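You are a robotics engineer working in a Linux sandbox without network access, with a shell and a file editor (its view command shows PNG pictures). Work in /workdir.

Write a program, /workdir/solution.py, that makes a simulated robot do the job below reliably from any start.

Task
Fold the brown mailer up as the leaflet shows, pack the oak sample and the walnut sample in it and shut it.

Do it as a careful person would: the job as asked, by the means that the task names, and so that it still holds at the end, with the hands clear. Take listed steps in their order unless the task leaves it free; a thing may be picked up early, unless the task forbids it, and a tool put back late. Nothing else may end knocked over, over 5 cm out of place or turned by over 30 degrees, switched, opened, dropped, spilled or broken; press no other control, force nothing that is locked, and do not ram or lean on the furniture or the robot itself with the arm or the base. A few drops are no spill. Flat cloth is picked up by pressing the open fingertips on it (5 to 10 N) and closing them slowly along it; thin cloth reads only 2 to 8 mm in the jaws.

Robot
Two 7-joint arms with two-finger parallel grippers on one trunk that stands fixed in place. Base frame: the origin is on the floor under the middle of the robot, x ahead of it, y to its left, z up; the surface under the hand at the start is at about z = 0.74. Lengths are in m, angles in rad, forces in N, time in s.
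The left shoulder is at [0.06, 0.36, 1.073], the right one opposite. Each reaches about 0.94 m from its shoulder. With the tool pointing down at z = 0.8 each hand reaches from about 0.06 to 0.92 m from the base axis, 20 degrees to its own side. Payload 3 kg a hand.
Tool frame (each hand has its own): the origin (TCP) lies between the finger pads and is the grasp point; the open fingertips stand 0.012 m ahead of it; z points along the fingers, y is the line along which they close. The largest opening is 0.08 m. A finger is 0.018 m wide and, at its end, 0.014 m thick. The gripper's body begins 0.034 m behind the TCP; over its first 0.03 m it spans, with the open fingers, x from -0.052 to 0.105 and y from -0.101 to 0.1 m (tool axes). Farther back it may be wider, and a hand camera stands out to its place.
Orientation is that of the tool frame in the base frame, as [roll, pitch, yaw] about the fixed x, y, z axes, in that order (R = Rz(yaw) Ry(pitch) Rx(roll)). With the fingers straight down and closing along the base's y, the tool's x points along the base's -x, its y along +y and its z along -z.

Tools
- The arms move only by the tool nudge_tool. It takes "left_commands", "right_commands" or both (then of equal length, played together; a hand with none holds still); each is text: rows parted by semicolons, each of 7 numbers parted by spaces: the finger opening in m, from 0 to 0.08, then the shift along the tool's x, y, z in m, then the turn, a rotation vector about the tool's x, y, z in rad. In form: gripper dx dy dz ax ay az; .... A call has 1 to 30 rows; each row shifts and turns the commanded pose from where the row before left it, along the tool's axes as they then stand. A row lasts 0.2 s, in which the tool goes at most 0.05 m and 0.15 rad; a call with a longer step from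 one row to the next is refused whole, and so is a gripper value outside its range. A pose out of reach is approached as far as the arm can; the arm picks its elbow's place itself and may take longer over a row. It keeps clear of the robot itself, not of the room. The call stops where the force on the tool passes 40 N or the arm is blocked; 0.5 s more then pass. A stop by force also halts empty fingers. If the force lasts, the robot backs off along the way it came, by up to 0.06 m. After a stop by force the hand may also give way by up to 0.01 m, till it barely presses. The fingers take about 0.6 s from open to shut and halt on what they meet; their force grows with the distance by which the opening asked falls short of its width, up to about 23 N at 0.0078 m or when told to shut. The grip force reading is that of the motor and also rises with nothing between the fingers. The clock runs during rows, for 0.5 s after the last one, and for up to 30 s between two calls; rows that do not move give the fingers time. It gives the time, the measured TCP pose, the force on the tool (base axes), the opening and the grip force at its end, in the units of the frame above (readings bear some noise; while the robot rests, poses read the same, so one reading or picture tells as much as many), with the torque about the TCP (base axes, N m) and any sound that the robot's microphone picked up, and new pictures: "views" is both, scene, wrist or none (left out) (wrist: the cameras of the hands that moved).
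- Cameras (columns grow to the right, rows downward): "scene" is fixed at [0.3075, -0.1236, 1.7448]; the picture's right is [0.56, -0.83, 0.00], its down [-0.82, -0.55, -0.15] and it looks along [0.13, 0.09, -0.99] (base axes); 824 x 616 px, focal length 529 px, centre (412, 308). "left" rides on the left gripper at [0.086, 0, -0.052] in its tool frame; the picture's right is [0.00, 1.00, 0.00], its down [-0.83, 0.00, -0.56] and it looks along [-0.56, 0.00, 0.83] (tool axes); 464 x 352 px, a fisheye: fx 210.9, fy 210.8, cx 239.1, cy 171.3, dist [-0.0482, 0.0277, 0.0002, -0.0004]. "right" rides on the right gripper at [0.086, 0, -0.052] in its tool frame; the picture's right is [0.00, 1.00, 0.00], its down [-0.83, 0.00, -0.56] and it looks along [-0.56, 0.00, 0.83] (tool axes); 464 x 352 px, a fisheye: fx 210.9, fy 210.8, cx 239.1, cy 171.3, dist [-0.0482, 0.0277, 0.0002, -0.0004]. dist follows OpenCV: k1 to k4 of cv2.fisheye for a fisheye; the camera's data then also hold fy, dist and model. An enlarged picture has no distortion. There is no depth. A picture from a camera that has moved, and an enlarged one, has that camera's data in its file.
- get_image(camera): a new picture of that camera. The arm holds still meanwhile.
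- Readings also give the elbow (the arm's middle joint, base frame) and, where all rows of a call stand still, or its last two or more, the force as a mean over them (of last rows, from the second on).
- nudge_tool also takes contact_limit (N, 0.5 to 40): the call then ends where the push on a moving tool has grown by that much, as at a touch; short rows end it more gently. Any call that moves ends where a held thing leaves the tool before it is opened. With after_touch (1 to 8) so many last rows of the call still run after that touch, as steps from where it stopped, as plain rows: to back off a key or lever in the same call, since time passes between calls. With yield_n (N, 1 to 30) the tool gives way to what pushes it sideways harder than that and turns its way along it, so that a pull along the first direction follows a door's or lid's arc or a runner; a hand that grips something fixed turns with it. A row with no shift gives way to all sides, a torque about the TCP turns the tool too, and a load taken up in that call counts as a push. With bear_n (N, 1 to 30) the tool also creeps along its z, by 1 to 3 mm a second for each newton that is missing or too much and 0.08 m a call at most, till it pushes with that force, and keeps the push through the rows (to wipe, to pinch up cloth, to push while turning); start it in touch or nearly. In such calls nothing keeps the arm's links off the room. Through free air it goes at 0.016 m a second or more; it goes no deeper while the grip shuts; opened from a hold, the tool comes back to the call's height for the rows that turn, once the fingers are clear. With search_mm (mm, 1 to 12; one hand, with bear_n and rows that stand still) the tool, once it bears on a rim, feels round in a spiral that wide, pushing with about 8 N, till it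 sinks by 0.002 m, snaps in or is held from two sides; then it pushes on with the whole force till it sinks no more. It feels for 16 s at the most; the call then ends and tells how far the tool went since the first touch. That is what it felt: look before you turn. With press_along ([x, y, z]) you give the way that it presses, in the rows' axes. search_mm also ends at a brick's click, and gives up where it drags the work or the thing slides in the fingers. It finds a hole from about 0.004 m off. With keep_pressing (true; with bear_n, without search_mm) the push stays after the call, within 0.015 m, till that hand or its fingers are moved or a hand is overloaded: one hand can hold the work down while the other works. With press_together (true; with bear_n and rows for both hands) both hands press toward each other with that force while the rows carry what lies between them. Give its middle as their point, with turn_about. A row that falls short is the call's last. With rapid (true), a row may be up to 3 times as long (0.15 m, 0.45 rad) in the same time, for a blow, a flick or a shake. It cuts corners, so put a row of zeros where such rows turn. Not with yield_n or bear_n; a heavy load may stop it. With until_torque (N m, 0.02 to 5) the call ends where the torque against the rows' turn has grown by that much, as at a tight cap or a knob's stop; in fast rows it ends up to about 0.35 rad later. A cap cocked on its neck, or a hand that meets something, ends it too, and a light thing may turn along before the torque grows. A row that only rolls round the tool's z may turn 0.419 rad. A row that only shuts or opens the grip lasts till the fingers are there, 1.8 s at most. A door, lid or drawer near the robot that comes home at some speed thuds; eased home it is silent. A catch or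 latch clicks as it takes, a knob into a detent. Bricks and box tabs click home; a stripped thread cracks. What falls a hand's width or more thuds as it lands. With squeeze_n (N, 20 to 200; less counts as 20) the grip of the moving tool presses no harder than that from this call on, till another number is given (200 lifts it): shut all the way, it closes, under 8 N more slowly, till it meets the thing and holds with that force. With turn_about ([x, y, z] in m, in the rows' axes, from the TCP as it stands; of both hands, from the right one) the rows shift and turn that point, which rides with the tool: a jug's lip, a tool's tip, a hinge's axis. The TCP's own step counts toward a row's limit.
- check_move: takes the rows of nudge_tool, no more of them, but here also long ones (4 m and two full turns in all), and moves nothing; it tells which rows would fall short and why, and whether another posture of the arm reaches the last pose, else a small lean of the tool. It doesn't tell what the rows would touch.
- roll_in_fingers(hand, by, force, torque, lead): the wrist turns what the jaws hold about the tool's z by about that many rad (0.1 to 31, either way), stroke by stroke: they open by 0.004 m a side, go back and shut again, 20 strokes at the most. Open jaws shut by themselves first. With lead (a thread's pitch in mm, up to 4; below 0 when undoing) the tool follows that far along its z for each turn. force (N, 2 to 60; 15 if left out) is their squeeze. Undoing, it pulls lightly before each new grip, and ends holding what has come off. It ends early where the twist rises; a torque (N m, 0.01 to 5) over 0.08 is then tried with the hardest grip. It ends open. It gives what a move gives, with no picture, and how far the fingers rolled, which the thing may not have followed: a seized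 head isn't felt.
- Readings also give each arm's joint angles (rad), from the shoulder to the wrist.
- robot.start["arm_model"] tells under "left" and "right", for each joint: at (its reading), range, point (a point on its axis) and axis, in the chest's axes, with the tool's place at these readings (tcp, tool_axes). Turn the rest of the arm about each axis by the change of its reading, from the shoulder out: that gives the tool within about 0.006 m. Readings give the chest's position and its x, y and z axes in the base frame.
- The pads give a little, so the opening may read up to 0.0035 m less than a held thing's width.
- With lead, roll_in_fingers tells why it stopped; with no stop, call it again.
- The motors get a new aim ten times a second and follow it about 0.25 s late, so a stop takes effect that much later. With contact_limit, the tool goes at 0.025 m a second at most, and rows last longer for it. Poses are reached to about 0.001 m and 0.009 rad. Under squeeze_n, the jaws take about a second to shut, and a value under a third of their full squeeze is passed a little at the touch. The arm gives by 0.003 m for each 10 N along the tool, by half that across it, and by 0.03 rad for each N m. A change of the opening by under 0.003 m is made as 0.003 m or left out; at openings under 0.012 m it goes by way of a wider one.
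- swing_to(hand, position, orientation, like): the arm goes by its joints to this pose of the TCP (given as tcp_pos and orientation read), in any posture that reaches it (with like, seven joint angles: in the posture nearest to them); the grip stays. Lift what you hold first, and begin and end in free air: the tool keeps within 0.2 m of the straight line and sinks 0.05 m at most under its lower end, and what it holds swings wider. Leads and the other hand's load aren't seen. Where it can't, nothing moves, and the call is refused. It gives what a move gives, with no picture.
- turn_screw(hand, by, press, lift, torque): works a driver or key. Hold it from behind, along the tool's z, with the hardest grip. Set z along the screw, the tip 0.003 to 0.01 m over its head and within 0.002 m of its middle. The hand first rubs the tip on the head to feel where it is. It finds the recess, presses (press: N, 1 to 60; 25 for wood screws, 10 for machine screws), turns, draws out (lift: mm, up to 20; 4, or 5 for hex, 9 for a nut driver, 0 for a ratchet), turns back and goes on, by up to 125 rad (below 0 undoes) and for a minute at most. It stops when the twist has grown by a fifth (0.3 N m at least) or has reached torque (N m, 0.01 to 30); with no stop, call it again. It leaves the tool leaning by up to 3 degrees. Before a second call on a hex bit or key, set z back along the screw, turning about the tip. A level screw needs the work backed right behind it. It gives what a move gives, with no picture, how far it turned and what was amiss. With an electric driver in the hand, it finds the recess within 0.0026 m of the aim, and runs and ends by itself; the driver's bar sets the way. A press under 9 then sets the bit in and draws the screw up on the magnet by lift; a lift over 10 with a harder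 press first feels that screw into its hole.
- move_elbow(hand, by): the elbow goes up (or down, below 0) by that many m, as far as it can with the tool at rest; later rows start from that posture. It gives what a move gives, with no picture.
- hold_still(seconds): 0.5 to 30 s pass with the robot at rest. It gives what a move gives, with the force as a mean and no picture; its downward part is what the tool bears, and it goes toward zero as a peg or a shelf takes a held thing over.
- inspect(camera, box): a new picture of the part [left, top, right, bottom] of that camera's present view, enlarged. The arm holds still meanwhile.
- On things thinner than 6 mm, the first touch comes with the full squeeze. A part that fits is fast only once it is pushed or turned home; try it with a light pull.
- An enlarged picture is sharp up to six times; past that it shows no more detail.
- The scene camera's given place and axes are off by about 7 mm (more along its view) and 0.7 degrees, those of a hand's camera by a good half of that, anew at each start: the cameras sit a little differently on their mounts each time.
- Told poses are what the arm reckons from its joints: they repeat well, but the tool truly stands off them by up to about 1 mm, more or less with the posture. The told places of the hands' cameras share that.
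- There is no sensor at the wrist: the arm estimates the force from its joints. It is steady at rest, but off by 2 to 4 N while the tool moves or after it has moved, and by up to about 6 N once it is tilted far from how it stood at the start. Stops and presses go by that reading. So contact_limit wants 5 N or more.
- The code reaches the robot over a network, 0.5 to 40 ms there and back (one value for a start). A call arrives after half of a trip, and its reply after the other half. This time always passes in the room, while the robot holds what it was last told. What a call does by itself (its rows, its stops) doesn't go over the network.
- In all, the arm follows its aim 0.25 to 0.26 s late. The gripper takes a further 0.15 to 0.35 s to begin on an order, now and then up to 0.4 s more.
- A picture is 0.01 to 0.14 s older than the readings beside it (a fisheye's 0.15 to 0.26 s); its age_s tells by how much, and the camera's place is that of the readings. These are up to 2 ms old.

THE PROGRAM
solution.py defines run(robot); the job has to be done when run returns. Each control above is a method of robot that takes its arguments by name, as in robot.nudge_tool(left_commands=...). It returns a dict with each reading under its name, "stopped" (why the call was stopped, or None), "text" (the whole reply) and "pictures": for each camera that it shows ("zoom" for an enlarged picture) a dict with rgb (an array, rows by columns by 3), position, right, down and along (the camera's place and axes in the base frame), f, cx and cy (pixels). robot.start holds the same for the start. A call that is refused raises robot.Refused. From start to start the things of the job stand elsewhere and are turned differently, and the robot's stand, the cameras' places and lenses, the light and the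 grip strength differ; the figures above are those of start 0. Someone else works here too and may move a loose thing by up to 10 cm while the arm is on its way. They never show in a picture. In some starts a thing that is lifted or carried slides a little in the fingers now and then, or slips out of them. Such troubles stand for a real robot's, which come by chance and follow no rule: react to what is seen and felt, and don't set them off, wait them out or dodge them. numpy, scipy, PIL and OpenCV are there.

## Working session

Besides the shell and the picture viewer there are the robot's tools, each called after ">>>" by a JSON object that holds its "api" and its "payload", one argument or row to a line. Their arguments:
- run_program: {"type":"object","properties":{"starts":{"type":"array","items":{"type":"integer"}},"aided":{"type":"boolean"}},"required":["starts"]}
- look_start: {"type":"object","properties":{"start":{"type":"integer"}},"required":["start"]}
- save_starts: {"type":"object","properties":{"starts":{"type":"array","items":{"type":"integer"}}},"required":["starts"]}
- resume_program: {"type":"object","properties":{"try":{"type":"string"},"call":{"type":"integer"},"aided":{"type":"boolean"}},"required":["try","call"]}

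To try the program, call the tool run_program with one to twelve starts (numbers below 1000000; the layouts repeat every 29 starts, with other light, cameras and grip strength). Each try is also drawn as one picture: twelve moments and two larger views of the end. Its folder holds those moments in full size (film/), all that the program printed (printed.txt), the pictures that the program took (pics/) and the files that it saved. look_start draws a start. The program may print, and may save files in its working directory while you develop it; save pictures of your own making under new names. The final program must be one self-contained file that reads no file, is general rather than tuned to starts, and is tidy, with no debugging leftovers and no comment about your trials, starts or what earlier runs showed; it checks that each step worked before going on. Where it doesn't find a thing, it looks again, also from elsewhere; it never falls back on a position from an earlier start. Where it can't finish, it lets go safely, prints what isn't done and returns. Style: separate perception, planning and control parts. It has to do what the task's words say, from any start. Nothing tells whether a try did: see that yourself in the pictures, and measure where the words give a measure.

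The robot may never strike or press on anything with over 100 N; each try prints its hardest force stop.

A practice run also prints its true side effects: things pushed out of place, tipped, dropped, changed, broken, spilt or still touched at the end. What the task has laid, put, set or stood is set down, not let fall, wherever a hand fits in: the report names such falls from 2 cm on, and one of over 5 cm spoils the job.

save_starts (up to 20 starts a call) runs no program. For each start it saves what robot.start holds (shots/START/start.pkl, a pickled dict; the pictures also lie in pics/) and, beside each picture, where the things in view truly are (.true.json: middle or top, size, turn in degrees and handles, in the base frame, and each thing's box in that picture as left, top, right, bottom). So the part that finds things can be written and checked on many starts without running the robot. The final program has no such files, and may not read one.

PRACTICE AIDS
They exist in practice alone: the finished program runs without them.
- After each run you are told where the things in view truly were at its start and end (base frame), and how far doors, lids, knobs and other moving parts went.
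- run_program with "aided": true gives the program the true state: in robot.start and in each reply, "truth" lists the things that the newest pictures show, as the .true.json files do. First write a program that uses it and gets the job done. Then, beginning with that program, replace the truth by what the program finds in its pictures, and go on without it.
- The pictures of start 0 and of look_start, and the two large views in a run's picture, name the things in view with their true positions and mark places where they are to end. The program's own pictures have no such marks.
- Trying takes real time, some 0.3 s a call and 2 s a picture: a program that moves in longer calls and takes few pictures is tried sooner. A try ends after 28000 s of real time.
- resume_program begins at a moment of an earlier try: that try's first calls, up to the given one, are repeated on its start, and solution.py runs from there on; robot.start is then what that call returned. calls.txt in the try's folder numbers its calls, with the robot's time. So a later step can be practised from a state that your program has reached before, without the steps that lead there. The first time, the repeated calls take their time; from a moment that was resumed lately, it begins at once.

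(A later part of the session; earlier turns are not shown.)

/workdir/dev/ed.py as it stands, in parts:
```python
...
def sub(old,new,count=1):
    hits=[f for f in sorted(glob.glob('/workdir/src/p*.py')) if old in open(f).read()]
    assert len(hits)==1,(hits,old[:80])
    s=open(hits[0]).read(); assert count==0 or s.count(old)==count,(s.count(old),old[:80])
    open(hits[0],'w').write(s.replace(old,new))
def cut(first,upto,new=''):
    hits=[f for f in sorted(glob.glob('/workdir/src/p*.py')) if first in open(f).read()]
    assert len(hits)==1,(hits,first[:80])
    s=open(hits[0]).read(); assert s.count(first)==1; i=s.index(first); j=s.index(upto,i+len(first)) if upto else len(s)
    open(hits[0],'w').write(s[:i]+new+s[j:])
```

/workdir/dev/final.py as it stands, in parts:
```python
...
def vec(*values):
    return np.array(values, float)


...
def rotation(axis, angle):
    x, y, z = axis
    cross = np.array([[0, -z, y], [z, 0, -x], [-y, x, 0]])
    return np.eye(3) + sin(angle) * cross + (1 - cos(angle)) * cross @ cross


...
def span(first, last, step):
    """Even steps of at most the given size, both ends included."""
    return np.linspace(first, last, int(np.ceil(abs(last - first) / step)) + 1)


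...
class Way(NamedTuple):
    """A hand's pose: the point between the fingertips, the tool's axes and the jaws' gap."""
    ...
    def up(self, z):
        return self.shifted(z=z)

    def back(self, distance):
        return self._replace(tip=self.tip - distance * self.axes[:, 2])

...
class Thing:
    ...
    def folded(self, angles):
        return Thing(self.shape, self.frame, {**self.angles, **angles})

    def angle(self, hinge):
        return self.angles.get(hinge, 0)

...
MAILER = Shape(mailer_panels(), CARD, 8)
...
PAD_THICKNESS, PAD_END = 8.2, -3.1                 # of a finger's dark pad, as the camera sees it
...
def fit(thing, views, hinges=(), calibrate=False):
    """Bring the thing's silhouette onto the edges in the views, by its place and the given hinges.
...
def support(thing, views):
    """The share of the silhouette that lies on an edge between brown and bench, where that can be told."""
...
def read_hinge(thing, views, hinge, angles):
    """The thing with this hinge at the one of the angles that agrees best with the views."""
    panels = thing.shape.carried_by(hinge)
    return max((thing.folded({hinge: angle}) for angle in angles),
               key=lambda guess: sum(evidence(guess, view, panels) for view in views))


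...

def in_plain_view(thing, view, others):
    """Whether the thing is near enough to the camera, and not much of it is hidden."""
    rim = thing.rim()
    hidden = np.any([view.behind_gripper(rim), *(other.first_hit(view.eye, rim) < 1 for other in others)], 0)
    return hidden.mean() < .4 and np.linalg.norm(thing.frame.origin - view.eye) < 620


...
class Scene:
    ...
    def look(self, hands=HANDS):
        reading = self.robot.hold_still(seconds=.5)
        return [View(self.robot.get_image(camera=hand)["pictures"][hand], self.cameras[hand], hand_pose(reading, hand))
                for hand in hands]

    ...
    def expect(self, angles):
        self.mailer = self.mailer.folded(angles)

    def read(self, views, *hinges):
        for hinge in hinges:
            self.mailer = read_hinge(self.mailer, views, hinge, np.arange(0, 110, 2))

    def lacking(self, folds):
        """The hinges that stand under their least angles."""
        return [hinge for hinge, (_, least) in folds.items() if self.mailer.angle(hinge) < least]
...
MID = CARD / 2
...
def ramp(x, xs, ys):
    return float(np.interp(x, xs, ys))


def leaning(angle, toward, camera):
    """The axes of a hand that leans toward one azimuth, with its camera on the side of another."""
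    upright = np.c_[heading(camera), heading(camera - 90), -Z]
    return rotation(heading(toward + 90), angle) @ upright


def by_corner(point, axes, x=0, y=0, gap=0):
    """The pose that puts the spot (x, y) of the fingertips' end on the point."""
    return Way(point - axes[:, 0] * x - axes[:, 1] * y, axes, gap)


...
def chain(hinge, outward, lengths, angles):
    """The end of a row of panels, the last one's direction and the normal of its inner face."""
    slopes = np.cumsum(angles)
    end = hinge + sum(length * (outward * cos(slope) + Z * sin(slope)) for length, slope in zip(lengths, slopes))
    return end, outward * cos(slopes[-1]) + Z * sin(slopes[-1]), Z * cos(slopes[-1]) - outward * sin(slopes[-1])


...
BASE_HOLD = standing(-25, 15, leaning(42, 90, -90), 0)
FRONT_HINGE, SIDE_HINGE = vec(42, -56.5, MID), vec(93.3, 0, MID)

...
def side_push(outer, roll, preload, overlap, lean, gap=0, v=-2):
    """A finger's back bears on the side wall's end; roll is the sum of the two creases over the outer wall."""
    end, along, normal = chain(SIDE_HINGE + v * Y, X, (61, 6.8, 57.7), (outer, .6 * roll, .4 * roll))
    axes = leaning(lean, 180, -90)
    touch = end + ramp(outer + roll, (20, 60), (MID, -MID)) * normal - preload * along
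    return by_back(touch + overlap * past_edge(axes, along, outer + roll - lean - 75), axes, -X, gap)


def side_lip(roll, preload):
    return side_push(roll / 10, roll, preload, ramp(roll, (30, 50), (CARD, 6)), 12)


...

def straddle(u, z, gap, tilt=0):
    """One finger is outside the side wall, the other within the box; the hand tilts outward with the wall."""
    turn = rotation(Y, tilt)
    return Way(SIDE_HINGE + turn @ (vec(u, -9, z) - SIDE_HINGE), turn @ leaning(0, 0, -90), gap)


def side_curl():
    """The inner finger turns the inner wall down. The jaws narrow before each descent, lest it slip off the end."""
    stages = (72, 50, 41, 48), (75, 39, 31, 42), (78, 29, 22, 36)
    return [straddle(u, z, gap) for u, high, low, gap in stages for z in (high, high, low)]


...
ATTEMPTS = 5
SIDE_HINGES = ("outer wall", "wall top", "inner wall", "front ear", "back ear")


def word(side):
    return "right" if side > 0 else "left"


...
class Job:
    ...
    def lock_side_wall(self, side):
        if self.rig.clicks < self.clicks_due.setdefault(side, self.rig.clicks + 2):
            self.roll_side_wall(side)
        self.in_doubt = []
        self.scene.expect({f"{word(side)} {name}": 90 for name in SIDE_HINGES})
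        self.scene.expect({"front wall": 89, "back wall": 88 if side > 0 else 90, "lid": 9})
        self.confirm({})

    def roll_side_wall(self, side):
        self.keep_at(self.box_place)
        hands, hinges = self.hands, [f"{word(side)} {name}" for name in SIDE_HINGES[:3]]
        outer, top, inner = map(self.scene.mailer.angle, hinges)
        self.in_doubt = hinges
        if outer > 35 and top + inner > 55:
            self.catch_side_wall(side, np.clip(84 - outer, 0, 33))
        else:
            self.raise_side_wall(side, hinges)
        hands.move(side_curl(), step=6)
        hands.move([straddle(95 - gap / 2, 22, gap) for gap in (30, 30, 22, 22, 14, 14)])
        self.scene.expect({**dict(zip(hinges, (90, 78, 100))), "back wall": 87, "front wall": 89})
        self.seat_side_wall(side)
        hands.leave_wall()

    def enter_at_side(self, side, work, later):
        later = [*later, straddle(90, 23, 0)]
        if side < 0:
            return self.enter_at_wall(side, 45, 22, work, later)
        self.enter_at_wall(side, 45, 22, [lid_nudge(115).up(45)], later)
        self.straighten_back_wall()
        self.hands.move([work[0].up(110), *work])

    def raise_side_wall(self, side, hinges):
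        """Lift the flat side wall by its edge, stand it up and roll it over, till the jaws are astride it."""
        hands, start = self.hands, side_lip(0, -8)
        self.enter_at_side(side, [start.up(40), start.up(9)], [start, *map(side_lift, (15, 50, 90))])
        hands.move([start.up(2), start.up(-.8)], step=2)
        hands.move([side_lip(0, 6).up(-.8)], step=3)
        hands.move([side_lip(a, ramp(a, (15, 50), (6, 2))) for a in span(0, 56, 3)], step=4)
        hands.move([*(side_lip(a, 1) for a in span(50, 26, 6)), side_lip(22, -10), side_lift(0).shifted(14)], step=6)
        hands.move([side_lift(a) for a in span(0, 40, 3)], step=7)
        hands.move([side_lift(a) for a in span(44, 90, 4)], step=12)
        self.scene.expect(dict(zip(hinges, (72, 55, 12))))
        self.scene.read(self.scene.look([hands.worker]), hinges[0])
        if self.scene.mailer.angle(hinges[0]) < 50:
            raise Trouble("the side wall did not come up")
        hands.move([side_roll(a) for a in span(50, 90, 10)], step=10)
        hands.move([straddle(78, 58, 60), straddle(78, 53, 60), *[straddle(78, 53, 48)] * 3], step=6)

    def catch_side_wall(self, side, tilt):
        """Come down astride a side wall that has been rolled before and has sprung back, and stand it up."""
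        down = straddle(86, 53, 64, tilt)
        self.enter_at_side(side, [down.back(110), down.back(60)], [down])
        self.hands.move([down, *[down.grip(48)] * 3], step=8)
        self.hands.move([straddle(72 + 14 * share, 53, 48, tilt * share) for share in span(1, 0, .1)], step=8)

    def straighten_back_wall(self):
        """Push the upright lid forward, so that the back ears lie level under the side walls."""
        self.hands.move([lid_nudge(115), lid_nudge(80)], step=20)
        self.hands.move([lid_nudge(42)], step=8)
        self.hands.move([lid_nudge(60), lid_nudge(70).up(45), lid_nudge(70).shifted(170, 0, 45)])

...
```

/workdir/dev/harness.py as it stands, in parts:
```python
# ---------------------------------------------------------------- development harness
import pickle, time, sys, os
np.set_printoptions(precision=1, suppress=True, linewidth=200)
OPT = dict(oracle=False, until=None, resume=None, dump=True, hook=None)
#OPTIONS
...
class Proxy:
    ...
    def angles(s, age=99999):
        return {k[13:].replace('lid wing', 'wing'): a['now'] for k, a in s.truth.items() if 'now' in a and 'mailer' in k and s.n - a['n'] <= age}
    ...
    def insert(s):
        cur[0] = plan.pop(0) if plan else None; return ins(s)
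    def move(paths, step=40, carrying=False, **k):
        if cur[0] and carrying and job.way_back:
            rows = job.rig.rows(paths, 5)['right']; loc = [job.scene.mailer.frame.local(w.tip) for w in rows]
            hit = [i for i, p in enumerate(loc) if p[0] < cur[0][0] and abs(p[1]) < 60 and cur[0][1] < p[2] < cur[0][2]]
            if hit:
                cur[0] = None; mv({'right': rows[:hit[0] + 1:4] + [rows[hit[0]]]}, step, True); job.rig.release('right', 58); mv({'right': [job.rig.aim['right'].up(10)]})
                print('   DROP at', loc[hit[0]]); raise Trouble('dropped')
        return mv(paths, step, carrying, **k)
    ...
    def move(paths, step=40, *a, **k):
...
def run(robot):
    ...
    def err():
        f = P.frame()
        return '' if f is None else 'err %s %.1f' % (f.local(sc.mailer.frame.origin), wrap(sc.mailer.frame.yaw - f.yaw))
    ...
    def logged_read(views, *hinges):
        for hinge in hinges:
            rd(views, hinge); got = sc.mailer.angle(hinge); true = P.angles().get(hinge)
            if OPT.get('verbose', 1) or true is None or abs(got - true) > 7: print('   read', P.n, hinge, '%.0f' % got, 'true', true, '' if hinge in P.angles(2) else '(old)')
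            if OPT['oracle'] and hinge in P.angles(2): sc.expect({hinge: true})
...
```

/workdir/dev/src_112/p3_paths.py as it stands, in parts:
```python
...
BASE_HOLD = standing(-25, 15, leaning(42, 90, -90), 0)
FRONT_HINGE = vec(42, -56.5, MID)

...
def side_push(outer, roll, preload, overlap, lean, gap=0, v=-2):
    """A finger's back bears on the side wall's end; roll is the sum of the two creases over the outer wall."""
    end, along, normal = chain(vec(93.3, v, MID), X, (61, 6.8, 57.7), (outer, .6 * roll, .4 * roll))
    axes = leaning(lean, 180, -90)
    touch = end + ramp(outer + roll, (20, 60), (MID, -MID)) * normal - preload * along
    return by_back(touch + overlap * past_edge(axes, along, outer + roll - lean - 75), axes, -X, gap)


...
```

```bash
cd /workdir; cat src/p1_perception.py; ls runs | tail -30
```

```text
# ======================================================================================
# Perception
# ======================================================================================

BENCH_HEIGHT = 740                                 # until the fingertips have felt it
CELL = 5
MAP_X, MAP_Y = np.arange(100, 1100, CELL), np.arange(-620, 720, CELL)
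WARM_EDGE = .19                                    # half way from the bench's tint to the card's
CAMERA_PLACE = vec(86, 0, -52 - TIP)               # in the tool's axes, from the fingertips
PAD_THICKNESS, PAD_END = 8.2, -3.1                 # of a finger's dark pad, as the camera sees it


def chroma(rgb):
    return np.log(rgb[..., ::2] / rgb[..., 1:2])


class Camera:
    """What is learnt about one hand camera: how it sees the bench, and how it sits on its mount.

    The shift and the tilt (a rotation vector, about the fingertips) are in the tool's axes.
    """

    def __init__(self):
        self.shift, self.tilt, self.tint = np.zeros(3), np.zeros(3), None

    def learn_tint(self, tints):
        """The bench's tint is the commonest greenish one."""
        counts, reds, blues = np.histogram2d(*tints.reshape(-1, 2).T, bins=60, range=((-.45, .15), (-.55, .05)))
        reds, blues = reds[:-1] + .005, blues[:-1] + .005
        greenish = reds[:, None] + blues < -.14
        i, j = np.unravel_index(cv2.GaussianBlur(counts * greenish, (0, 0), 2.5).argmax(), counts.shape)
        self.tint = vec(reds[i], blues[j])


class View:
    """One picture of a hand camera. The first, with the jaws still open, shows roughly what that camera is like."""

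    def __init__(self, picture, camera, hand):
        self.picture, self.camera, self.hand = picture, camera, hand
        self.image = cv2.GaussianBlur(np.asarray(picture["rgb"], np.float32), (0, 0), .6) + 4
        if camera.tint is None:
            camera.learn_tint(chroma(self.image))
            learn_shift([self])

    @property
    def tilt(self):
        return Rotation.from_rotvec(self.hand.axes @ self.camera.tilt).as_matrix()

    @property
    def eye(self):
        return self.hand.tip + self.tilt @ self.hand.axes @ (CAMERA_PLACE + self.camera.shift)

    def behind_gripper(self, points):
        eye, sight = (self.eye - self.hand.tip) @ self.hand.axes, (points - self.eye) @ self.hand.axes
        crossing = eye + sight * (eye[0] - FINGER_X) / np.maximum(-sight[..., :1], 1e-3)
        across, back, half = abs(crossing[..., 1]), -crossing[..., 2], self.hand.gap / 2
        finger = (back > -3) & (across > .8 * half - 3) & (across < half + FINGER_Y + 3 + np.clip(back - 13, 0, 14))
        return finger | (back > 40)

    def pixels(self, points):
        """The fisheye's columns and rows of these points; far outside for points out of its field."""
        p = self.picture
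        rays = (points - self.eye) @ self.tilt @ np.c_[p["right"], p["down"], p["along"]]
        radius = np.hypot(rays[..., 0], rays[..., 1]) + 1e-9
        angle = np.arctan2(radius, rays[..., 2])
        bent = angle * np.polyval([*p["dist"][::-1], 1], angle ** 2)
        pixels = rays[..., :2] * (bent / radius)[..., None] * (p["f"], p["fy"]) + (p["cx"], p["cy"])
        return np.where((angle < 1.04)[..., None], pixels, -100)

    def rgb(self, points):
        """The colour at each point; not a number outside the picture."""
        pixels = self.pixels(points).astype(np.float32)
        flat = pixels.reshape(len(pixels), -1, 2) if pixels.size else np.zeros((1, 1, 2), np.float32)
        found = cv2.remap(self.image, flat, None, cv2.INTER_LINEAR, borderValue=(np.nan,) * 3)
        return np.resize(found, (*pixels.shape[:-1], 3))

    def colours(self, points):
        """Warmth and paleness against the bench, and brightness."""
        rgb = self.rgb(points)
        return np.stack([*np.moveaxis(chroma(rgb) - self.camera.tint, -1, 0), np.log(rgb[..., 1])])

    def classes(self, points):
        """Where the bench is seen, and where card or wood."""
        warm, pale, _ = np.where(self.behind_gripper(points), np.nan, self.colours(points))
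        return (warm > -.2) & (warm < .13) & (abs(pale) < .11), (warm > .24) & (pale < .1)


def learn_shift(views):
    """Find how one camera is shifted on its mount, from where it sees the edges of its own open jaws' pads."""
    camera, half = views[0].camera, views[0].hand.gap / 2
    spots = np.array([(FINGER_X, side * (half + y), z)
                      for side in (-1, 1) for y, z in ((PAD_THICKNESS, -10), (4, PAD_END))])
    outward = unit(np.cross([-Z, -Y, Z, -Y], spots - CAMERA_PLACE))
    outward *= np.sign(dot(outward, np.array([-Y, Z, Y, Z])))[:, None]

    def light(points):
        return np.sqrt([view.rgb(view.hand.tip + points @ view.hand.axes.T)[..., 1] for view in views])

    trials = lattice(*[span(-18, 18, 1.2)] * 3).reshape(-1, 1, 3) - camera.shift
    pads = np.max([light(spots - depth * outward - trials) for depth in (1, 3)], (0, -1))
    contrast = np.minimum(np.log(light(spots + outward - trials) / pads[..., None]), .4)
    camera.shift = camera.shift + trials[np.nanargmax(contrast.sum((0, 2))), 0]
    offsets = np.arange(-2, 2.01, .1)
    for _ in range(3):
        lines = light(spots[:, None] + offsets[:, None] * outward[:, None])
        misses = np.median(offsets[5:-5][np.nan_to_num(lines[..., 10:] - lines[..., :-10]).argmax(-1)], 0)
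        camera.shift = camera.shift - np.linalg.lstsq(outward, misses, rcond=None)[0]


def map_points(z):
    return lattice(MAP_X, MAP_Y, [z])[:, :, 0]


def map_cells(points):
    cells = np.rint((points[..., :2] - (MAP_X[0], MAP_Y[0])) / CELL).astype(int)
    return cells[..., 0].clip(0, len(MAP_X) - 1), cells[..., 1].clip(0, len(MAP_Y) - 1)


def carve(views, z):
    """A map at the height z: -1 where some view sees the bench, else 1 where one sees card or wood."""
    bench, brown = np.any([view.classes(map_points(z)) for view in views], 0)
    return np.where(bench, -1, brown).astype(np.float32)


def bare_bench(views, z):
    """A map of where the bench shows, to the camera that looks most steeply down on each cell."""
    points = map_points(z)
    steepness = [unit(view.eye - points)[..., 2] * np.isfinite(view.rgb(points)[..., 0]) * ~view.behind_gripper(points)
                 for view in views]
    return np.choose(np.argmax(steepness, 0), [view.classes(points)[0] for view in views])


def footprint(thing, margin=0):
    """The map cells under a thing."""
    mask = np.zeros((len(MAP_X), len(MAP_Y)), np.uint8)
    rim = np.stack(map_cells(thing.rim())[::-1], -1).astype(np.int32)
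    for index in range(len(thing.shape.names)):
        cv2.fillConvexPoly(mask, cv2.convexHull(rim[thing.shape.rim_panel == index]), 1)
    return cv2.distanceTransform(1 - mask, cv2.DIST_L2, 5) * CELL <= margin


def search(thing, views, taken=(), yaws=range(0, 360, 5)):
    """Try the thing all over the bench, away from the taken things. Gives the best place and its score."""
    z = thing.frame.origin[2]
    middle = Frame(vec(MAP_X.mean(), MAP_Y.mean(), z), 0)
    model = thing.at(middle)
    body = middle.local(model.face())
    ring = middle.local(map_points(z)[footprint(model, 25) & ~footprint(model, 10)])
    body, ring = body[::1 + len(body) // 200], ring[::1 + len(ring) // 200]
    levels = np.rint(body[:, 2] / 15) * 15
    maps = {level: carve(views, z + level) for level in {0, *levels}}
    free = ~np.any([footprint(other, 15) for other in taken] + [np.zeros_like(maps[0], bool)], 0)
    reach = int(np.linalg.norm(ring, axis=1).max() / CELL) + 2
    maps = {level: np.pad(found * free, reach) for level, found in maps.items()}
    probes = [(p, level, 1 / len(body)) for p, level in zip(body, levels)] + [(p, 0, -1 / len(ring)) for p in ring]
    best = (-np.inf,)
    for yaw in yaws:
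        score, axes = np.zeros(free.shape, np.float32), rotation(Z, yaw)
        for point, level, weight in probes:
            i, j = np.rint((axes @ point)[:2] / CELL).astype(int) + reach
            score += weight * maps[level][i:i + free.shape[0], j:j + free.shape[1]]
        i, j = np.unravel_index(score.argmax(), score.shape)
        best = max(best, (score[i, j] / 2, MAP_X[i], MAP_Y[j], yaw))
    return thing.at(Frame(vec(best[1], best[2], z), best[3])), best[0]


def contour(thing, view, chosen=slice(None)):
    """The panels' rims as the camera sees them: panel, point, and a step outward of a pixel or more."""
    shape = thing.shape
    panels = shape.rim_panel[chosen]
    points, outward = thing.placed(panels, shape.rim[chosen]), thing.turned(panels, shape.rim_normal[chosen])
    sight, normal = points - view.eye, thing.axes[panels, :, 2]
    face = -normal * np.sign(dot(sight, outward) * dot(sight, normal))[:, None]
    step = unit(np.cross(np.cross(normal, outward), sight))
    size = np.hypot(np.linalg.norm(sight, axis=1) / view.picture["f"], .7)
    step *= (np.sign(dot(step, outward + face)) * size)[:, None]
    return panels, points + face * shape.thickness / 2, step


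def silhouette(thing, view):
    """The part of the contour that has nothing of the thing behind it or in front."""
    panels, points, step = contour(thing, view)
    for distance in (3, .6):
        clear = np.isinf(thing.first_hit(view.eye, points + distance * step))
        panels, points, step = panels[clear], points[clear], step[clear]
    return panels, points, step


def find_edges(view, points, step, reach):
    """How many steps outward card or wood ends and the bench begins; not a number where it does not."""
    offsets = np.arange(-reach - 3, reach + 3.1, .5)
    line = points[:, None] + offsets[:, None] * step[:, None]
    bench, brown = view.classes(line)
    warm = view.colours(line)[0] > WARM_EDGE
    places = np.where(warm[:, 5:-6] & ~warm[:, 6:-5] & brown[:, :-11] & bench[:, 11:], offsets[5:-6], np.inf)
    each = np.arange(len(points))
    nearest = places[each, abs(places).argmin(1)]
    found = np.isfinite(nearest)

    offsets = np.where(found, nearest, 0)[:, None] + np.arange(-2, 3.6, .25)
    rgb = view.rgb(points[:, None] + offsets[..., None] * step[:, None])
    unlike_bench = np.linalg.norm(rgb - rgb[:, -1:], axis=-1)
    level = unlike_bench - unlike_bench.max(1, keepdims=True) / 2
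    last = -2 - (level[:, -2::-1] > 0).argmax(1)
    share = level[each, last] / np.maximum(level[each, last] - level[each, last + 1], 1e-6)
    return np.where(found, offsets[each, last] + .25 * share, np.nan)


def fit(thing, views, hinges=(), calibrate=False):
    """Bring the thing's silhouette onto the edges in the views, by its place and the given hinges.

    With calibrate, the cameras' tilts are fitted too.
    """
    cameras = list({id(view.camera): view.camera for view in views}.values()) if calibrate else []
    spread = np.r_[15, 15, .01, 8, [5] * len(hinges), [.005] * 3 * len(cameras)]
    change = np.r_[np.zeros(4 + len(hinges)), *(camera.tilt for camera in cameras)]
    start = thing
    for reach in (10, 6, 3, 2):
        rows, misses = [], []
        for view in views:
            panels, points, step = silhouette(thing, view)
            miss = find_edges(view, points, step, reach)
            gain = step / dot(step, step)[:, None]
            columns = [gain, np.radians(np.cross(points - thing.frame.origin, gain)[:, 2])]
            for hinge in hinges:
                pivot, axis = thing.hinge(hinge)
                carried = thing.shape.carried_by(hinge)[panels]
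                columns.append(np.radians(np.cross(points - pivot, gain) @ axis) * carried)
            for camera in cameras:
                columns.append(np.cross(gain, points - view.hand.tip) @ view.hand.axes * (camera is view.camera))
            rows.append(np.column_stack(columns)[np.isfinite(miss)])
            misses.append(miss[np.isfinite(miss)])
        rows, misses, delta = np.vstack(rows), np.concatenate(misses), np.zeros(len(change))
        for scale in (.5, .35, .25, .25):
            weights = 1 / (1 + ((misses - rows @ delta) / (scale * reach)) ** 2)
            normal = rows.T * weights @ rows + np.diag(spread ** -2.)
            delta = np.linalg.solve(normal, rows.T @ (weights * misses) - change / spread ** 2)
        change = change + delta
        frame = Frame(start.frame.origin + change[:3], start.frame.yaw + change[3])
        thing = start.at(frame).folded({h: start.angle(h) + a for h, a in zip(hinges, change[4:])})
        for camera, tilt in zip(cameras, change[4 + len(hinges):].reshape(-1, 3)):
            camera.tilt = tilt
    return thing


def support(thing, views):
    """The share of the silhouette that lies on an edge between brown and bench, where that can be told."""
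    hits = tests = 0
    for view in views:
        _, points, step = silhouette(thing, view)
        inside, outside = points - 4 * step, points + 4 * step
        (bare, brown), (bench, brown_too) = view.classes(inside), view.classes(outside)
        warm, pale, light = view.colours(inside) - view.colours(outside)
        alike = (np.hypot(warm, pale) < .12) & (abs(light) < .6)
        found = np.isfinite(find_edges(view, points, step, 2))
        hits += found.sum()
        tests += (found | bare | (brown & (bench | (brown_too & alike)))).sum()
    return hits / (tests + 6)
118_start1166
118_start1167
118_start1169
118_start1171
118_start1178
118_start1180
118_start1181
118_start1186
118_start873
118_start891
120_start1165
121_start1165
122_start1450
122_start1451
122_start1452
122_start1454
122_start1455
122_start1458
122_start1460
122_start1463
122_start1466
122_start1467
122_start1477
122_start1478
124_start1458
125_start1458
126_start1458
127_start1458
128_start1458
129_start1458
```

```bash
cd /workdir; cat dev/ed.py; cat dev/build.py; cat runs/129_start1458/printed.txt | head -60
```

```text
import glob
def sub(old,new,count=1):
    hits=[f for f in sorted(glob.glob('/workdir/src/p*.py')) if old in open(f).read()]
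    assert len(hits)==1,(hits,old[:80])
    s=open(hits[0]).read(); assert count==0 or s.count(old)==count,(s.count(old),old[:80])
    open(hits[0],'w').write(s.replace(old,new))
def cut(first,upto,new=''):
    hits=[f for f in sorted(glob.glob('/workdir/src/p*.py')) if first in open(f).read()]
    assert len(hits)==1,(hits,first[:80])
    s=open(hits[0]).read(); assert s.count(first)==1; i=s.index(first); j=s.index(upto,i+len(first)) if upto else len(s)
    open(hits[0],'w').write(s[:i]+new+s[j:])
import sys; sys.path.insert(0,'/workdir/dev'); import load
# build.py final | build.py "python statements that set OPT"
a=sys.argv[1] if len(sys.argv)>1 else ''
s=load.source()
if a!='final': s+=open('/workdir/dev/harness.py').read().replace('#OPTIONS',a)
compile(s,'solution.py','exec'); open('/workdir/solution.py','w').write(s); print(len(s.splitlines()),'lines')
   roll 1 269 was 0/0/0 est 0/0/0 lift:74/53/12 rolled:90/76/12 astride:87/93/16 curl:89/97/51 bw 85.8
Could not roll the right wall in: injected
   roll 1 299 was 49/54/23 est 49/54/23 catch:44/83/35 catch:89/77/32 curl:90/98/49 shut:90/79/88 bw 85.9
Could not roll the right wall in: injected
   note 339 heard: click, click
   roll 1 348 was 51/56/46 est 51/56/46 catch:45/66/54 catch:90/61/49 curl:90/82/68 shut:89/76/95 bw 88.0
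roll the right wall in n352 t615 real469 True at [520.9 100.1 268.7] err [ 0.9 -0.9 -0. ] -0.2 | bw=88 fw=89 lbe=83 lfe=84 lid=8 rbe=90 rfe=90 riw=91 row=90 rwt=88
   roll -1 372 was 0/-0/0 est 0/-0/0 lift:75/51/13 rolled:90/75/13 bw 88.0
Could not roll the left wall in: injected
   (fit sup 0.33)
   follow 387 False sup 0.23 err [-48.1  -2.7  -0. ] -0.4
   roll -1 387 was 43/36/4 est 43/36/4 bw 88.1
Could not roll the left wall in: the mailer has moved
   read 395 left outer wall 108 true 19.1 (old)
   read 395 left wall top 78 true 26.1 
   read 395 left inner wall 96 true 0.9 
   (fit sup 0.38)
   roll -1 436 was 19/26/1 est 18/26/1 lift:74/58/8 rolled:90/75/12 astride:86/94/13 curl:90/99/46 shut:89/83/83 bw 87.9
Could not roll the left wall in: injected
   note 468 heard: click, click
   roll -1 481 was 50/56/45 est 50/56/45 catch:45/68/53 catch:88/61/50 curl:88/84/66 shut:89/76/95 bw 89.2
roll the left wall in n485 t847 real1109 True at [516.6 104.2 268.8] err [-1.2 -0.4 -0. ] -0.0 | bw=89 fw=89 lbe=90 lfe=90 liw=89 low=90 lwt=91 lw=4 lid=5 rbe=90 rfe=90 riw=91 row=90 rwt=88
```

```bash
cd /workdir; cat src/p0_geometry.py
```

```text
"""Fold a one-piece mailer, pack two wood samples in it and shut it.

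Lengths are in mm and angles in degrees, except in what is said to the robot.
The mailer's frame has its origin on the bench under the middle of the base panel;
u points to the right, v toward the lid and z up.
"""
from functools import partial
from typing import NamedTuple

import cv2
import numpy as np
from scipy.spatial.transform import Rotation

HANDS = ("left", "right")
X, Y, Z = np.eye(3)
TIP = 12                                    # the fingertips stand so far ahead of the TCP
FINGER_X, FINGER_Y = 9, 14                  # half a fingertip's width, and its thickness
SHOULDERS = np.array([(60, 360), (60, -360)])
NEAR_REACH, EASY_REACH, FAR_REACH = 340, 760, 785     # of an upright hand, from its shoulder


class Trouble(Exception):
    """A step did not work."""


# ======================================================================================
# Geometry
# ======================================================================================

def vec(*values):
    return np.array(values, float)


def unit(v):
    return v / np.maximum(np.linalg.norm(v, axis=-1, keepdims=True), 1e-9)


def dot(a, b):
    return (a * b).sum(-1)


def sin(angle):
    return np.sin(np.radians(angle))


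def cos(angle):
    return np.cos(np.radians(angle))


def wrap(angle, period=360):
    return (angle + period / 2) % period - period / 2


def heading(azimuth):
    return vec(cos(azimuth), sin(azimuth), 0)


def rotation(axis, angle):
    x, y, z = axis
    cross = np.array([[0, -z, y], [z, 0, -x], [-y, x, 0]])
    return np.eye(3) + sin(angle) * cross + (1 - cos(angle)) * cross @ cross


def turn_between(a, b):
    """The rotation vector (rad, in a's axes) that takes the axes a to the axes b."""
    return Rotation.from_matrix(a.T @ b).as_rotvec()


def span(first, last, step):
    """Even steps of at most the given size, both ends included."""
    return np.linspace(first, last, int(np.ceil(abs(last - first) / step)) + 1)


def lattice(*axes):
    return np.stack(np.meshgrid(*axes, indexing="ij"), -1).astype(float)


class Way(NamedTuple):
    """A hand's pose: the point between the fingertips, the tool's axes and the jaws' gap."""
    tip: np.ndarray
    axes: np.ndarray
    gap: float

    def shifted(self, u=0, v=0, z=0):
        return self._replace(tip=self.tip + (u, v, z))

    def up(self, z):
        return self.shifted(z=z)

    def back(self, distance):
        return self._replace(tip=self.tip - distance * self.axes[:, 2])

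    def grip(self, gap):
        return self._replace(gap=gap)

    def on_side(self, side):
        """The pose itself for side 1, its mirror image about u = 0 for side -1."""
        mirror = vec(side, 1, 1)
        return Way(self.tip * mirror, mirror[:, None] * self.axes * (1, side, 1), self.gap)


def hand_pose(reading, hand):
    axes = Rotation.from_euler("xyz", reading[hand + "_orientation"]).as_matrix()
    tip = np.array(reading[hand + "_tcp_pos"]) * 1000 + TIP * axes[:, 2]
    return Way(tip, axes, float(np.clip(reading[hand + "_gripper_width"] * 1000, 0, 80)))


class Frame(NamedTuple):
    """An upright frame, given in the robot's base frame."""
    origin: np.ndarray
    yaw: float

    @property
    def axes(self):
        return rotation(Z, self.yaw)

    def point(self, local):
        return self.origin + np.asarray(local, float) @ self.axes.T

    def local(self, point):
        return (point - self.origin) @ self.axes

    def out(self, way):
        return Way(self.point(way.tip), self.axes @ way.axes, way.gap)

    def into(self, way):
        return Way(self.local(way.tip), self.axes.T @ way.axes, way.gap)

    def distance(self, other):
        return np.linalg.norm(self.origin[:2] - other.origin[:2])


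# ======================================================================================
# Models of the mailer and the samples
# ======================================================================================

class Panel(NamedTuple):
    """A convex slab as it lies in the flat, with the crease that joins it to its parent."""
    outline: list
    parent: str = None
    pivot: tuple = None
    axis: np.ndarray = None


class Shape:
    """Slabs of one thickness, with points along their rims and on their faces."""

    def __init__(self, panels, thickness, spacing):
        self.panels, self.names, self.thickness = panels, list(panels), thickness
        sides = max(len(panel.outline) for panel in panels.values())
        planes, rim, face = [], [], []
        for index, panel in enumerate(panels.values()):
            corners = np.array([(u, v, thickness / 2) for u, v in panel.outline], float)
            edges = np.roll(corners, -1, 0) - corners
            normals = unit(np.cross(edges, Z))
            normals *= np.sign(dot(normals, corners - corners.mean(0)))[:, None]
            bounds = np.c_[normals, dot(normals, corners)]
            planes.append([*np.resize(bounds, (sides, 4)), (0, 0, 1, thickness), (0, 0, -1, 0)])
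            for corner, edge, normal in zip(corners, edges, normals):
                count = max(1, round(np.linalg.norm(edge) / spacing))
                rim += [(index, *corner + edge * (i + .5) / count, *normal) for i in range(count)]
            low, high = corners.min(0) + 4, corners.max(0) - 4
            grid = lattice(*(span(low[i], high[i], 2 * spacing) for i in (0, 1)), [thickness / 2])
            face += [(index, *p) for p in grid.reshape(-1, 3) if (normals @ p - bounds[:, 3]).max() < -2]
        rim, face = np.array(rim), np.array(face)
        self.planes = np.array(planes)
        self.rim_panel, self.rim, self.rim_normal = rim[:, 0].astype(int), rim[:, 1:4], rim[:, 4:]
        self.face_panel, self.face = face[:, 0].astype(int), face[:, 1:]

    def carried_by(self, hinge):
        """Which panels turn with this hinge."""
        carried = {}
        for name, panel in self.panels.items():
            carried[name] = name == hinge or carried.get(panel.parent, False)
        return np.array(list(carried.values()))


class Thing:
    """A shape at a place, with its creases at given angles (0 where none is given)."""

    def __init__(self, shape, frame, angles=()):
        self.shape, self.frame, self.angles = shape, frame, dict(angles)
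        axes, origins = {None: frame.axes}, {None: frame.origin}
        for name, panel in shape.panels.items():
            axes[name], origins[name] = axes[panel.parent], origins[panel.parent]
            if self.angles.get(name):
                turn, pivot = rotation(panel.axis, self.angles[name]), vec(*panel.pivot, shape.thickness / 2)
                origins[name] = origins[name] + axes[name] @ (pivot - turn @ pivot)
                axes[name] = axes[name] @ turn
        self.axes = np.array([axes[name] for name in shape.names])
        self.origins = np.array([origins[name] for name in shape.names])

    def at(self, frame):
        return Thing(self.shape, frame, self.angles)

    def folded(self, angles):
        return Thing(self.shape, self.frame, {**self.angles, **angles})

    def angle(self, hinge):
        return self.angles.get(hinge, 0)

    def turned(self, panels, vectors):
        return np.einsum("nij,nj->ni", self.axes[panels], vectors)

    def placed(self, panels, points):
        return self.turned(panels, points) + self.origins[panels]

    def rim(self):
        return self.placed(self.shape.rim_panel, self.shape.rim)

    def face(self):
        return self.placed(self.shape.face_panel, self.shape.face)

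    def hinge(self, name):
        """A point on the crease and its direction."""
        index, panel = self.shape.names.index(name), self.shape.panels[name]
        pivot = vec(*panel.pivot, self.shape.thickness / 2)
        return self.axes[index] @ pivot + self.origins[index], self.axes[index] @ panel.axis

    def first_hit(self, eye, points):
        """Where each line of sight first meets the thing: 1 at its point, infinity if nowhere."""
        normals = np.einsum("kij,kmj->kmi", self.axes, self.shape.planes[..., :3])
        height = self.shape.planes[..., 3] + dot(normals, (self.origins - eye)[:, None])
        rate = np.einsum("kmi,ni->nkm", normals, points - eye, optimize=True) + 1e-9
        crossing = height / rate
        enter = np.where(rate < 0, crossing, 0).max(-1)
        leave = np.where(rate > 0, crossing, np.inf).min(-1)
        return np.where(enter < leave, enter, np.inf).min(-1)


def rectangle(us, vs):
    return [(us[0], vs[0]), (us[1], vs[0]), (us[1], vs[1]), (us[0], vs[1])]


def mailer_panels():
    def flipped(outline, u, v=1):
        return [(a * u, b * v) for a, b in outline]

    ear = [(89.8, 114.5), (116.3, 112.7), (141.6, 98.3), (141.6, 63), (138, 58.7), (89.8, 58.5)]
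    wing = [(82, 119), (89.7, 120.7), (96, 123), (106.8, 130.6), (116, 140), (133, 165.4), (133, 201.3), (82, 220)]
    tuck = [(77, 227.1), (77, 257), (75.6, 267), (71, 274), (63.5, 279), (55, 281)]
    inner = [(161.1, 53.2), (161.1, -53.2), (218.8, -50.3), (218.8, 50.3)]
    tab = [(218.8, 17.5), (222, 20.5), (222, 38), (218.8, 41)]
    panels = {
        "base": Panel(rectangle((-93.3, 93.3), (-56.5, 56.5))),
        "front wall": Panel(rectangle((-89.7, 89.7), (-116.8, -56.5)), "base", (0, -56.5), -X),
        "back wall": Panel(rectangle((-89.7, 89.7), (56.5, 117.5)), "base", (0, 56.5), X),
        "lid": Panel(rectangle((-82.4, 82.4), (117.5, 227.1)), "back wall", (0, 117.5), X),
        "tuck flap": Panel(tuck + flipped(tuck, -1)[::-1], "lid", (0, 227.1), X),
    }
    for side, word in ((-1, "left"), (1, "right")):
        for name, outline, parent, crease in (
                ("front ear", flipped(ear, 1, -1), "front wall", 89.8),
                ("back ear", ear, "back wall", 89.8),
                ("wing", wing, "lid", 82),
                ("outer wall", rectangle((93.3, 154.3), (-57.6, 57.6)), "base", 93.3),
                ("wall top", rectangle((154.3, 161.1), (-53.5, 53.5)), f"{word} outer wall", 154.3),
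                ("inner wall", inner, f"{word} wall top", 161.1),
                ("back tab", tab, f"{word} inner wall", 218.8),
                ("front tab", flipped(tab, 1, -1), f"{word} inner wall", 218.8)):
            panels[f"{word} {name}"] = Panel(flipped(outline, side), parent, (crease * side, 0), -Y * side)
    return panels


CARD = 3
MAILER = Shape(mailer_panels(), CARD, 8)
SAMPLE = Shape({"block": Panel(rectangle((-47.5, 47.5), (-25, 25)))}, 17, 4)
```

```bash
cd /workdir; cp -r src dev/src_129; cat > /tmp/e1.py <<'EOF'
import sys; sys.path.insert(0,'/workdir/dev')
from ed import *
cut('def straddle(u, z, gap, tilt=0):','def side_curl():','''def side_sweep(u, tilt):
    """The outer finger pushes the side wall up, while the inner one rides over it."""
    z, gap = ramp(tilt, (0, 33), (53, 40)), ramp(tilt, (0, 33), (48, 54))
    return by_corner(vec(u, -9, z), rotation(Y, tilt) @ leaning(0, 0, -90), 0, -gap / 2, gap)


def straddle(u, z, gap):
    """One finger is outside the side wall, the other within the box."""
    return Way(vec(u, -9, z), leaning(0, 0, -90), gap)


''')
sub('FRONT_HINGE, SIDE_HINGE = vec(42, -56.5, MID), vec(93.3, 0, MID)','FRONT_HINGE = vec(42, -56.5, MID)')
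sub('chain(SIDE_HINGE + v * Y, X,','chain(vec(93.3, v, MID), X,')
cut('    def catch_side_wall(self, side, tilt):','    def straighten_back_wall','''    def catch_side_wall(self, side):
        """Stand up a side wall that has been rolled before and has sprung back."""
        start, end = side_sweep(215, 33), side_sweep(96, 33)
        self.enter_at_side(side, [start.up(50), start], [end])
        self.hands.move([end], step=8)
        self.hands.move([side_sweep(96, tilt) for tilt in span(30, 0, 3)], step=8)

''')
cut('''        hands, hinges = self.hands, [f"{word(side)} {name}" for name in SIDE_HINGES[:3]]''','''        hands.move(side_curl(), step=6)''','''        hands, self.in_doubt = self.hands, [f"{word(side)} side wall"]
        if self.scene.mailer.angle(f"{word(side)} outer wall") < 40:
            self.raise_side_wall(side)
        else:
            self.catch_side_wall(side)
''')
sub('''{**dict(zip(hinges, (90, 78, 100))), "back wall": 87, "front wall": 89}''','''{**side_folds(word(side), (90, 78, 100)), "back wall": 87, "front wall": 89}''')
sub('def raise_side_wall(self, side, hinges):','def raise_side_wall(self, side):')
sub('''        hands, start = self.hands, side_lip(0, -8)
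        self.enter_at_side''','''        hands, start, outer = self.hands, side_lip(0, -8), f"{word(side)} outer wall"
        self.enter_at_side''')
sub('''        self.scene.expect(dict(zip(hinges, (72, 55, 12))))
        self.scene.read(self.scene.look([hands.worker]), hinges[0])
        if self.scene.mailer.angle(hinges[0]) < 50:''','''        self.scene.expect(side_folds(word(side), (72, 55, 12)))
        self.scene.read(self.scene.look([hands.worker]), outer)
        if self.scene.mailer.angle(outer) < 50:''')
sub('''        self.scene.expect({f"{word(side)} {name}": 90 for name in SIDE_HINGES})''','''        self.scene.expect(side_folds(word(side), [90] * 5))''')
sub('''SIDE_HINGES = ("outer wall", "wall top", "inner wall", "front ear", "back ear")
''','')
sub('''CARD = 3
MAILER''','''def side_folds(word, angles):
    """The angles of the creases on one side, as many as are given."""
    names = "outer wall", "wall top", "inner wall", "front ear", "back ear"
    return {f"{word} {name}": angle for name, angle in zip(names, angles)}


CARD = 3
MAILER''')
sub('''def in_plain_view(thing, view, others):''','''def read_side_wall(thing, views, word):
    """The thing with this side wall rolled as far as agrees best with the views."""
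    guesses = [thing.folded(side_folds(word, angles)) for angles in SIDE_WALL_AT_REST]
    return max(guesses, key=lambda guess: support(fit(guess, views, ["front wall", "back wall", "lid"]), views))


def in_plain_view(thing, view, others):''')
sub('''    def read(self, views, *hinges):
        for hinge in hinges:
            self.mailer = read_hinge(self.mailer, views, hinge, np.arange(0, 110, 2))''','''    def read(self, views, *hinges):
        for hinge in hinges:
            if hinge.endswith("side wall"):
                self.mailer = read_side_wall(self.mailer, views, hinge.split()[0])
            else:
                self.mailer = read_hinge(self.mailer, views, hinge, np.arange(0, 110, 2))''')
sub('''PAD_THICKNESS, PAD_END = 8.2, -3.1                 # of a finger's dark pad, as the camera sees it
''','''PAD_THICKNESS, PAD_END = 8.2, -3.1                 # of a finger's dark pad, as the camera sees it
SIDE_WALL_AT_REST = (0, 0, 0), (5, 14, 5), (18, 26, 2), (33, 33, 4), (48, 56, 10), (50, 56, 42), (90, 80, 98)
''')
s=open('/workdir/dev/harness.py').read()
s=s.replace("import pickle, time, sys, os\n","import pickle, time, sys, os\nSIDE_HINGES = ('outer wall', 'wall top', 'inner wall')\n")
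s=s.replace("""            rd(views, hinge); got =""","""            if hinge.endswith('side wall'):
                rd(views, hinge); H = list(side_folds(hinge.split()[0], (0, 0, 0))); print('   read', P.n, hinge, [sc.mailer.angle(h) for h in H], 'true', [P.angles().get(h) for h in H], err()); continue
            rd(views, hinge); got =""")
open('/workdir/dev/harness.py','w').write(s)
EOF
python3 /tmp/e1.py && python3 dev/build.py "OPT.update(verbose=0,resume='/workdir/dev/state_1458.pkl',until='roll the left',hook=lambda j,P: roll_log(j,P,['rolled','curl','shut',None,'lift','astride','shut',None]))"; grep -n "SIDE_HINGE" src/*.py
```

```text
2268 lines
```

>>> {"api": "resume_program", "payload": {
  "try": "122_start1458",
  "call": 241,
  "aided": true
}}

```text
start 1458: the program ran to its end; ended at 880 s after 253 calls; force stops 0; side effects: none; picture: runs/130_start1458/film.png
truly, at the start (base frame, m): brown mailer middle [0.462, 0.221, 0.741], turned -7.0 degrees; oak sample middle [0.429, -0.012, 0.748], turned 146.0 degrees; brown mailer inside top [0.463, 0.225, 0.743], turned -7.0 degrees; walnut sample middle [0.481, -0.163, 0.748], turned -159.0 degrees; brown mailer lid middle [0.483, 0.392, 0.741], turned to -0.0 degrees (shut 90.0, open 0.0); brown mailer back wall middle [0.473, 0.307, 0.741], turned to -0.0 degrees (shut 90.0, open 0.0); brown mailer right lid wing middle [0.586, 0.38, 0.741], turned to 0.0 degrees (shut 90.0, open 0.0); brown mailer tuck flap middle [0.492, 0.473, 0.741], turned to -0.0 degrees (shut 90.0, open 0.0); brown mailer left lid wing middle [0.379, 0.405, 0.741], turned to 0.0 degrees (shut 90.0, open 0.0); brown mailer right back ear middle [0.586, 0.292, 0.741], turned to 0.0 degrees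 (shut 90.0, open 0.0); brown mailer left back ear middle [0.358, 0.319, 0.741], turned to 0.0 degrees (shut 90.0, open 0.0); end bracket middle [0.525, -0.288, 0.757], turned 5.0 degrees; brown mailer right outer wall middle [0.585, 0.206, 0.741], turned to -0.0 degrees (shut 90.0, open 0.0); brown mailer left outer wall middle [0.339, 0.235, 0.741], turned to -0.0 degrees (shut 90.0, open 0.0); brown mailer right wall top middle [0.619, 0.202, 0.741], turned to 0.0 degrees (shut 90.0, open 0.0); brown mailer left wall top middle [0.306, 0.239, 0.741], turned to -0.0 degrees (shut 90.0, open 0.0)
truly, at the end (base frame, m): brown mailer middle [0.532, 0.107, 0.741], turned -95.0 degrees; oak sample middle [0.66, -0.184, 0.748], turned 146.0 degrees; brown mailer inside top [0.536, 0.106, 0.743], turned -95.0 degrees; walnut sample middle [0.385, -0.201, 0.748], turned -159.0 degrees; brown mailer tuck flap middle [0.57, 0.103, 0.938], turned to 0.1 degrees (shut 90.0, open 0.0); brown mailer left lid wing middle [0.59, 0.206, 0.858], turned to -0.1 degrees (shut 90.0, open 0.0); brown mailer left wall top middle [0.539, 0.196, 0.803], turned to 90.2 degrees (shut 90.0, open 0.0); brown mailer right lid wing middle [0.572, -0.002, 0.858], turned to -0.5 degrees (shut 90.0, open 0.0); brown mailer lid middle [0.581, 0.102, 0.857], turned to 8.5 degrees (shut 90.0, open 0.0); brown mailer right wall top middle [0.524, 0.017, 0.803], turned to 88.3 degrees (shut 90.0, open 0.0); brown mailer left outer wall middle [0.54, 0.2, 0.772], turned to 89.5 degrees (shut 90.0, open 0.0); brown mailer left inner wall middle [0.539, 0.193, 0.772], turned to 89.1 degrees (shut 90.0, open 0.0); brown mailer right outer wall middle [0.523, 0.013, 0.772], turned to 89.5 degrees (shut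 90.0, open 0.0); brown mailer right inner wall middle [0.524, 0.021, 0.773], turned to 91.1 degrees (shut 90.0, open 0.0); brown mailer front wall middle [0.475, 0.112, 0.772], turned to 89.2 degrees (shut 90.0, open 0.0); brown mailer back wall middle [0.588, 0.102, 0.772], turned to 89.3 degrees (shut 90.0, open 0.0)
truly, parts that move: brown mailer lid turns from 90 (shut) to 0 (open) degrees: -0 at the start, -0 to 12.2 on the way, 8.5 at the end; brown mailer back wall turns from 90 (shut) to 0 (open) degrees: -0 at the start, -0 to 89.3 on the way, 89.3 at the end; brown mailer right lid wing turns from 90 (shut) to 0 (open) degrees: 0 at the start, -0.5 to 0.1 on the way, -0.5 at the end; brown mailer tuck flap turns from 90 (shut) to 0 (open) degrees: -0 at the start, -0 to 2.2 on the way, 0.1 at the end; brown mailer left lid wing turns from 90 (shut) to 0 (open) degrees: 0 at the start, -0.1 to 0 on the way, -0.1 at the end; brown mailer right back ear turns from 90 (shut) to 0 (open) degrees: 0 at the start, 0 to 90 on the way, 89.5 at the end; brown mailer left back ear turns from 90 (shut) to 0 (open) degrees: 0 at the start, 0 to 90 on the way, 89.5 at the end; brown mailer right outer wall turns from 90 (shut) to 0 (open) degrees: -0 at the start, -0 to 90.4 on the way, 89.5 at the end
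   roll 1 265 was 0/0/0 est 0/0/0 lift:72/53/13 rolled:88/78/12 bw 84.0
Could not roll the right wall in: injected
   read 274 right side wall [90, 80, 98] true [42.0, 37.1, 3.1] err [ 2.4 -0.   0. ] 0.4
   read 274 right side wall [90, 80, 98] true [42.0, 37.1, 3.1] err [-0.8 -1.4  0. ] -0.3
   roll 1 292 was 42/37/3 est 90/80/98 catch:90/92/11 curl:90/98/47 bw 85.8
Could not roll the right wall in: injected
   read 301 right side wall [50, 56, 42] true [50.5, 53.6, 20.8] err [ 2.9 -0.5  0. ] -0.1
   read 301 right side wall [50, 56, 42] true [50.5, 53.6, 20.8] err [ 0.7 -1.   0. ] -0.1
   roll 1 321 was 50/54/21 est 50/56/42 catch:90/78/28 curl:90/96/50 shut:89/81/87 bw 85.5
Could not roll the right wall in: injected
   read 331 right side wall [50, 56, 42] true [51.6, 54.7, 43.8] err [ 0.3 -0.1  0. ] 0.4
   read 331 right side wall [50, 56, 42] true [51.6, 54.7, 43.8] err [-1.  -1.2  0. ] -0.2
   note 360 heard: click, click
   roll 1 370 was 52/55/44 est 50/56/42 catch:90/61/48 curl:90/83/65 shut:90/76/94 bw 88.0
roll the right wall in n374 t663 real667 True at [519.8 101.1 268.4] err [ 0.9 -1.3 -0. ] -0.2 | bw=88 fw=89 lbe=83 lfe=84 lid=8 rbe=90 rfe=90 riw=91 row=90 rwt=88
   roll -1 390 was 0/-0/0 est 0/0/0 lift:75/52/12 bw 88.1
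Could not roll the left wall in: injected
   read 399 left side wall [33, 33, 4] true [34.9, 24.5, 2.7] err [-0.4 -0.3 -0. ] -0.3
   read 399 left side wall [33, 33, 4] true [34.9, 24.5, 2.7] err [-0.  -0.7 -0. ] 0.3
   roll -1 421 was 35/24/3 est 33/33/4 lift:82/45/9 rolled:90/76/12 astride:86/94/14 bw 88.1
Could not roll the left wall in: injected
   read 430 left side wall [50, 56, 42] true [46.9, 48.6, 3.2] err [-0.6 -3.7 -0. ] 0.8
   read 430 left side wall [50, 56, 42] true [46.9, 48.6, 3.2] err [-0.  -1.2 -0. ] -0.1
   roll -1 446 was 47/49/3 est 50/56/42 catch:89/95/9 curl:90/99/48 shut:89/84/83 bw 88.1
Could not roll the left wall in: injected
   read 456 left side wall [50, 56, 42] true [50.8, 56.5, 42.9] err [ 1.3 -3.2 -0. ] 1.2
   read 456 left side wall [50, 56, 42] true [50.8, 56.5, 42.9] err [ 0.9 -1.1 -0. ] -0.1
   note 481 heard: click, click
   roll -1 490 was 51/56/43 est 50/56/42 catch:90/62/46 curl:90/84/66 shut:89/78/91 bw 88.2
roll the left wall in n494 t880 real1229 True at [530.8 107.2 265. ] err [-0.1 -0.9 -0. ] 0.2 | bw=88 fw=89 lbe=90 lfe=90 liw=89 low=90 lwt=90 lid=8 rbe=90 rfe=90 riw=91 row=90 rwt=88
```

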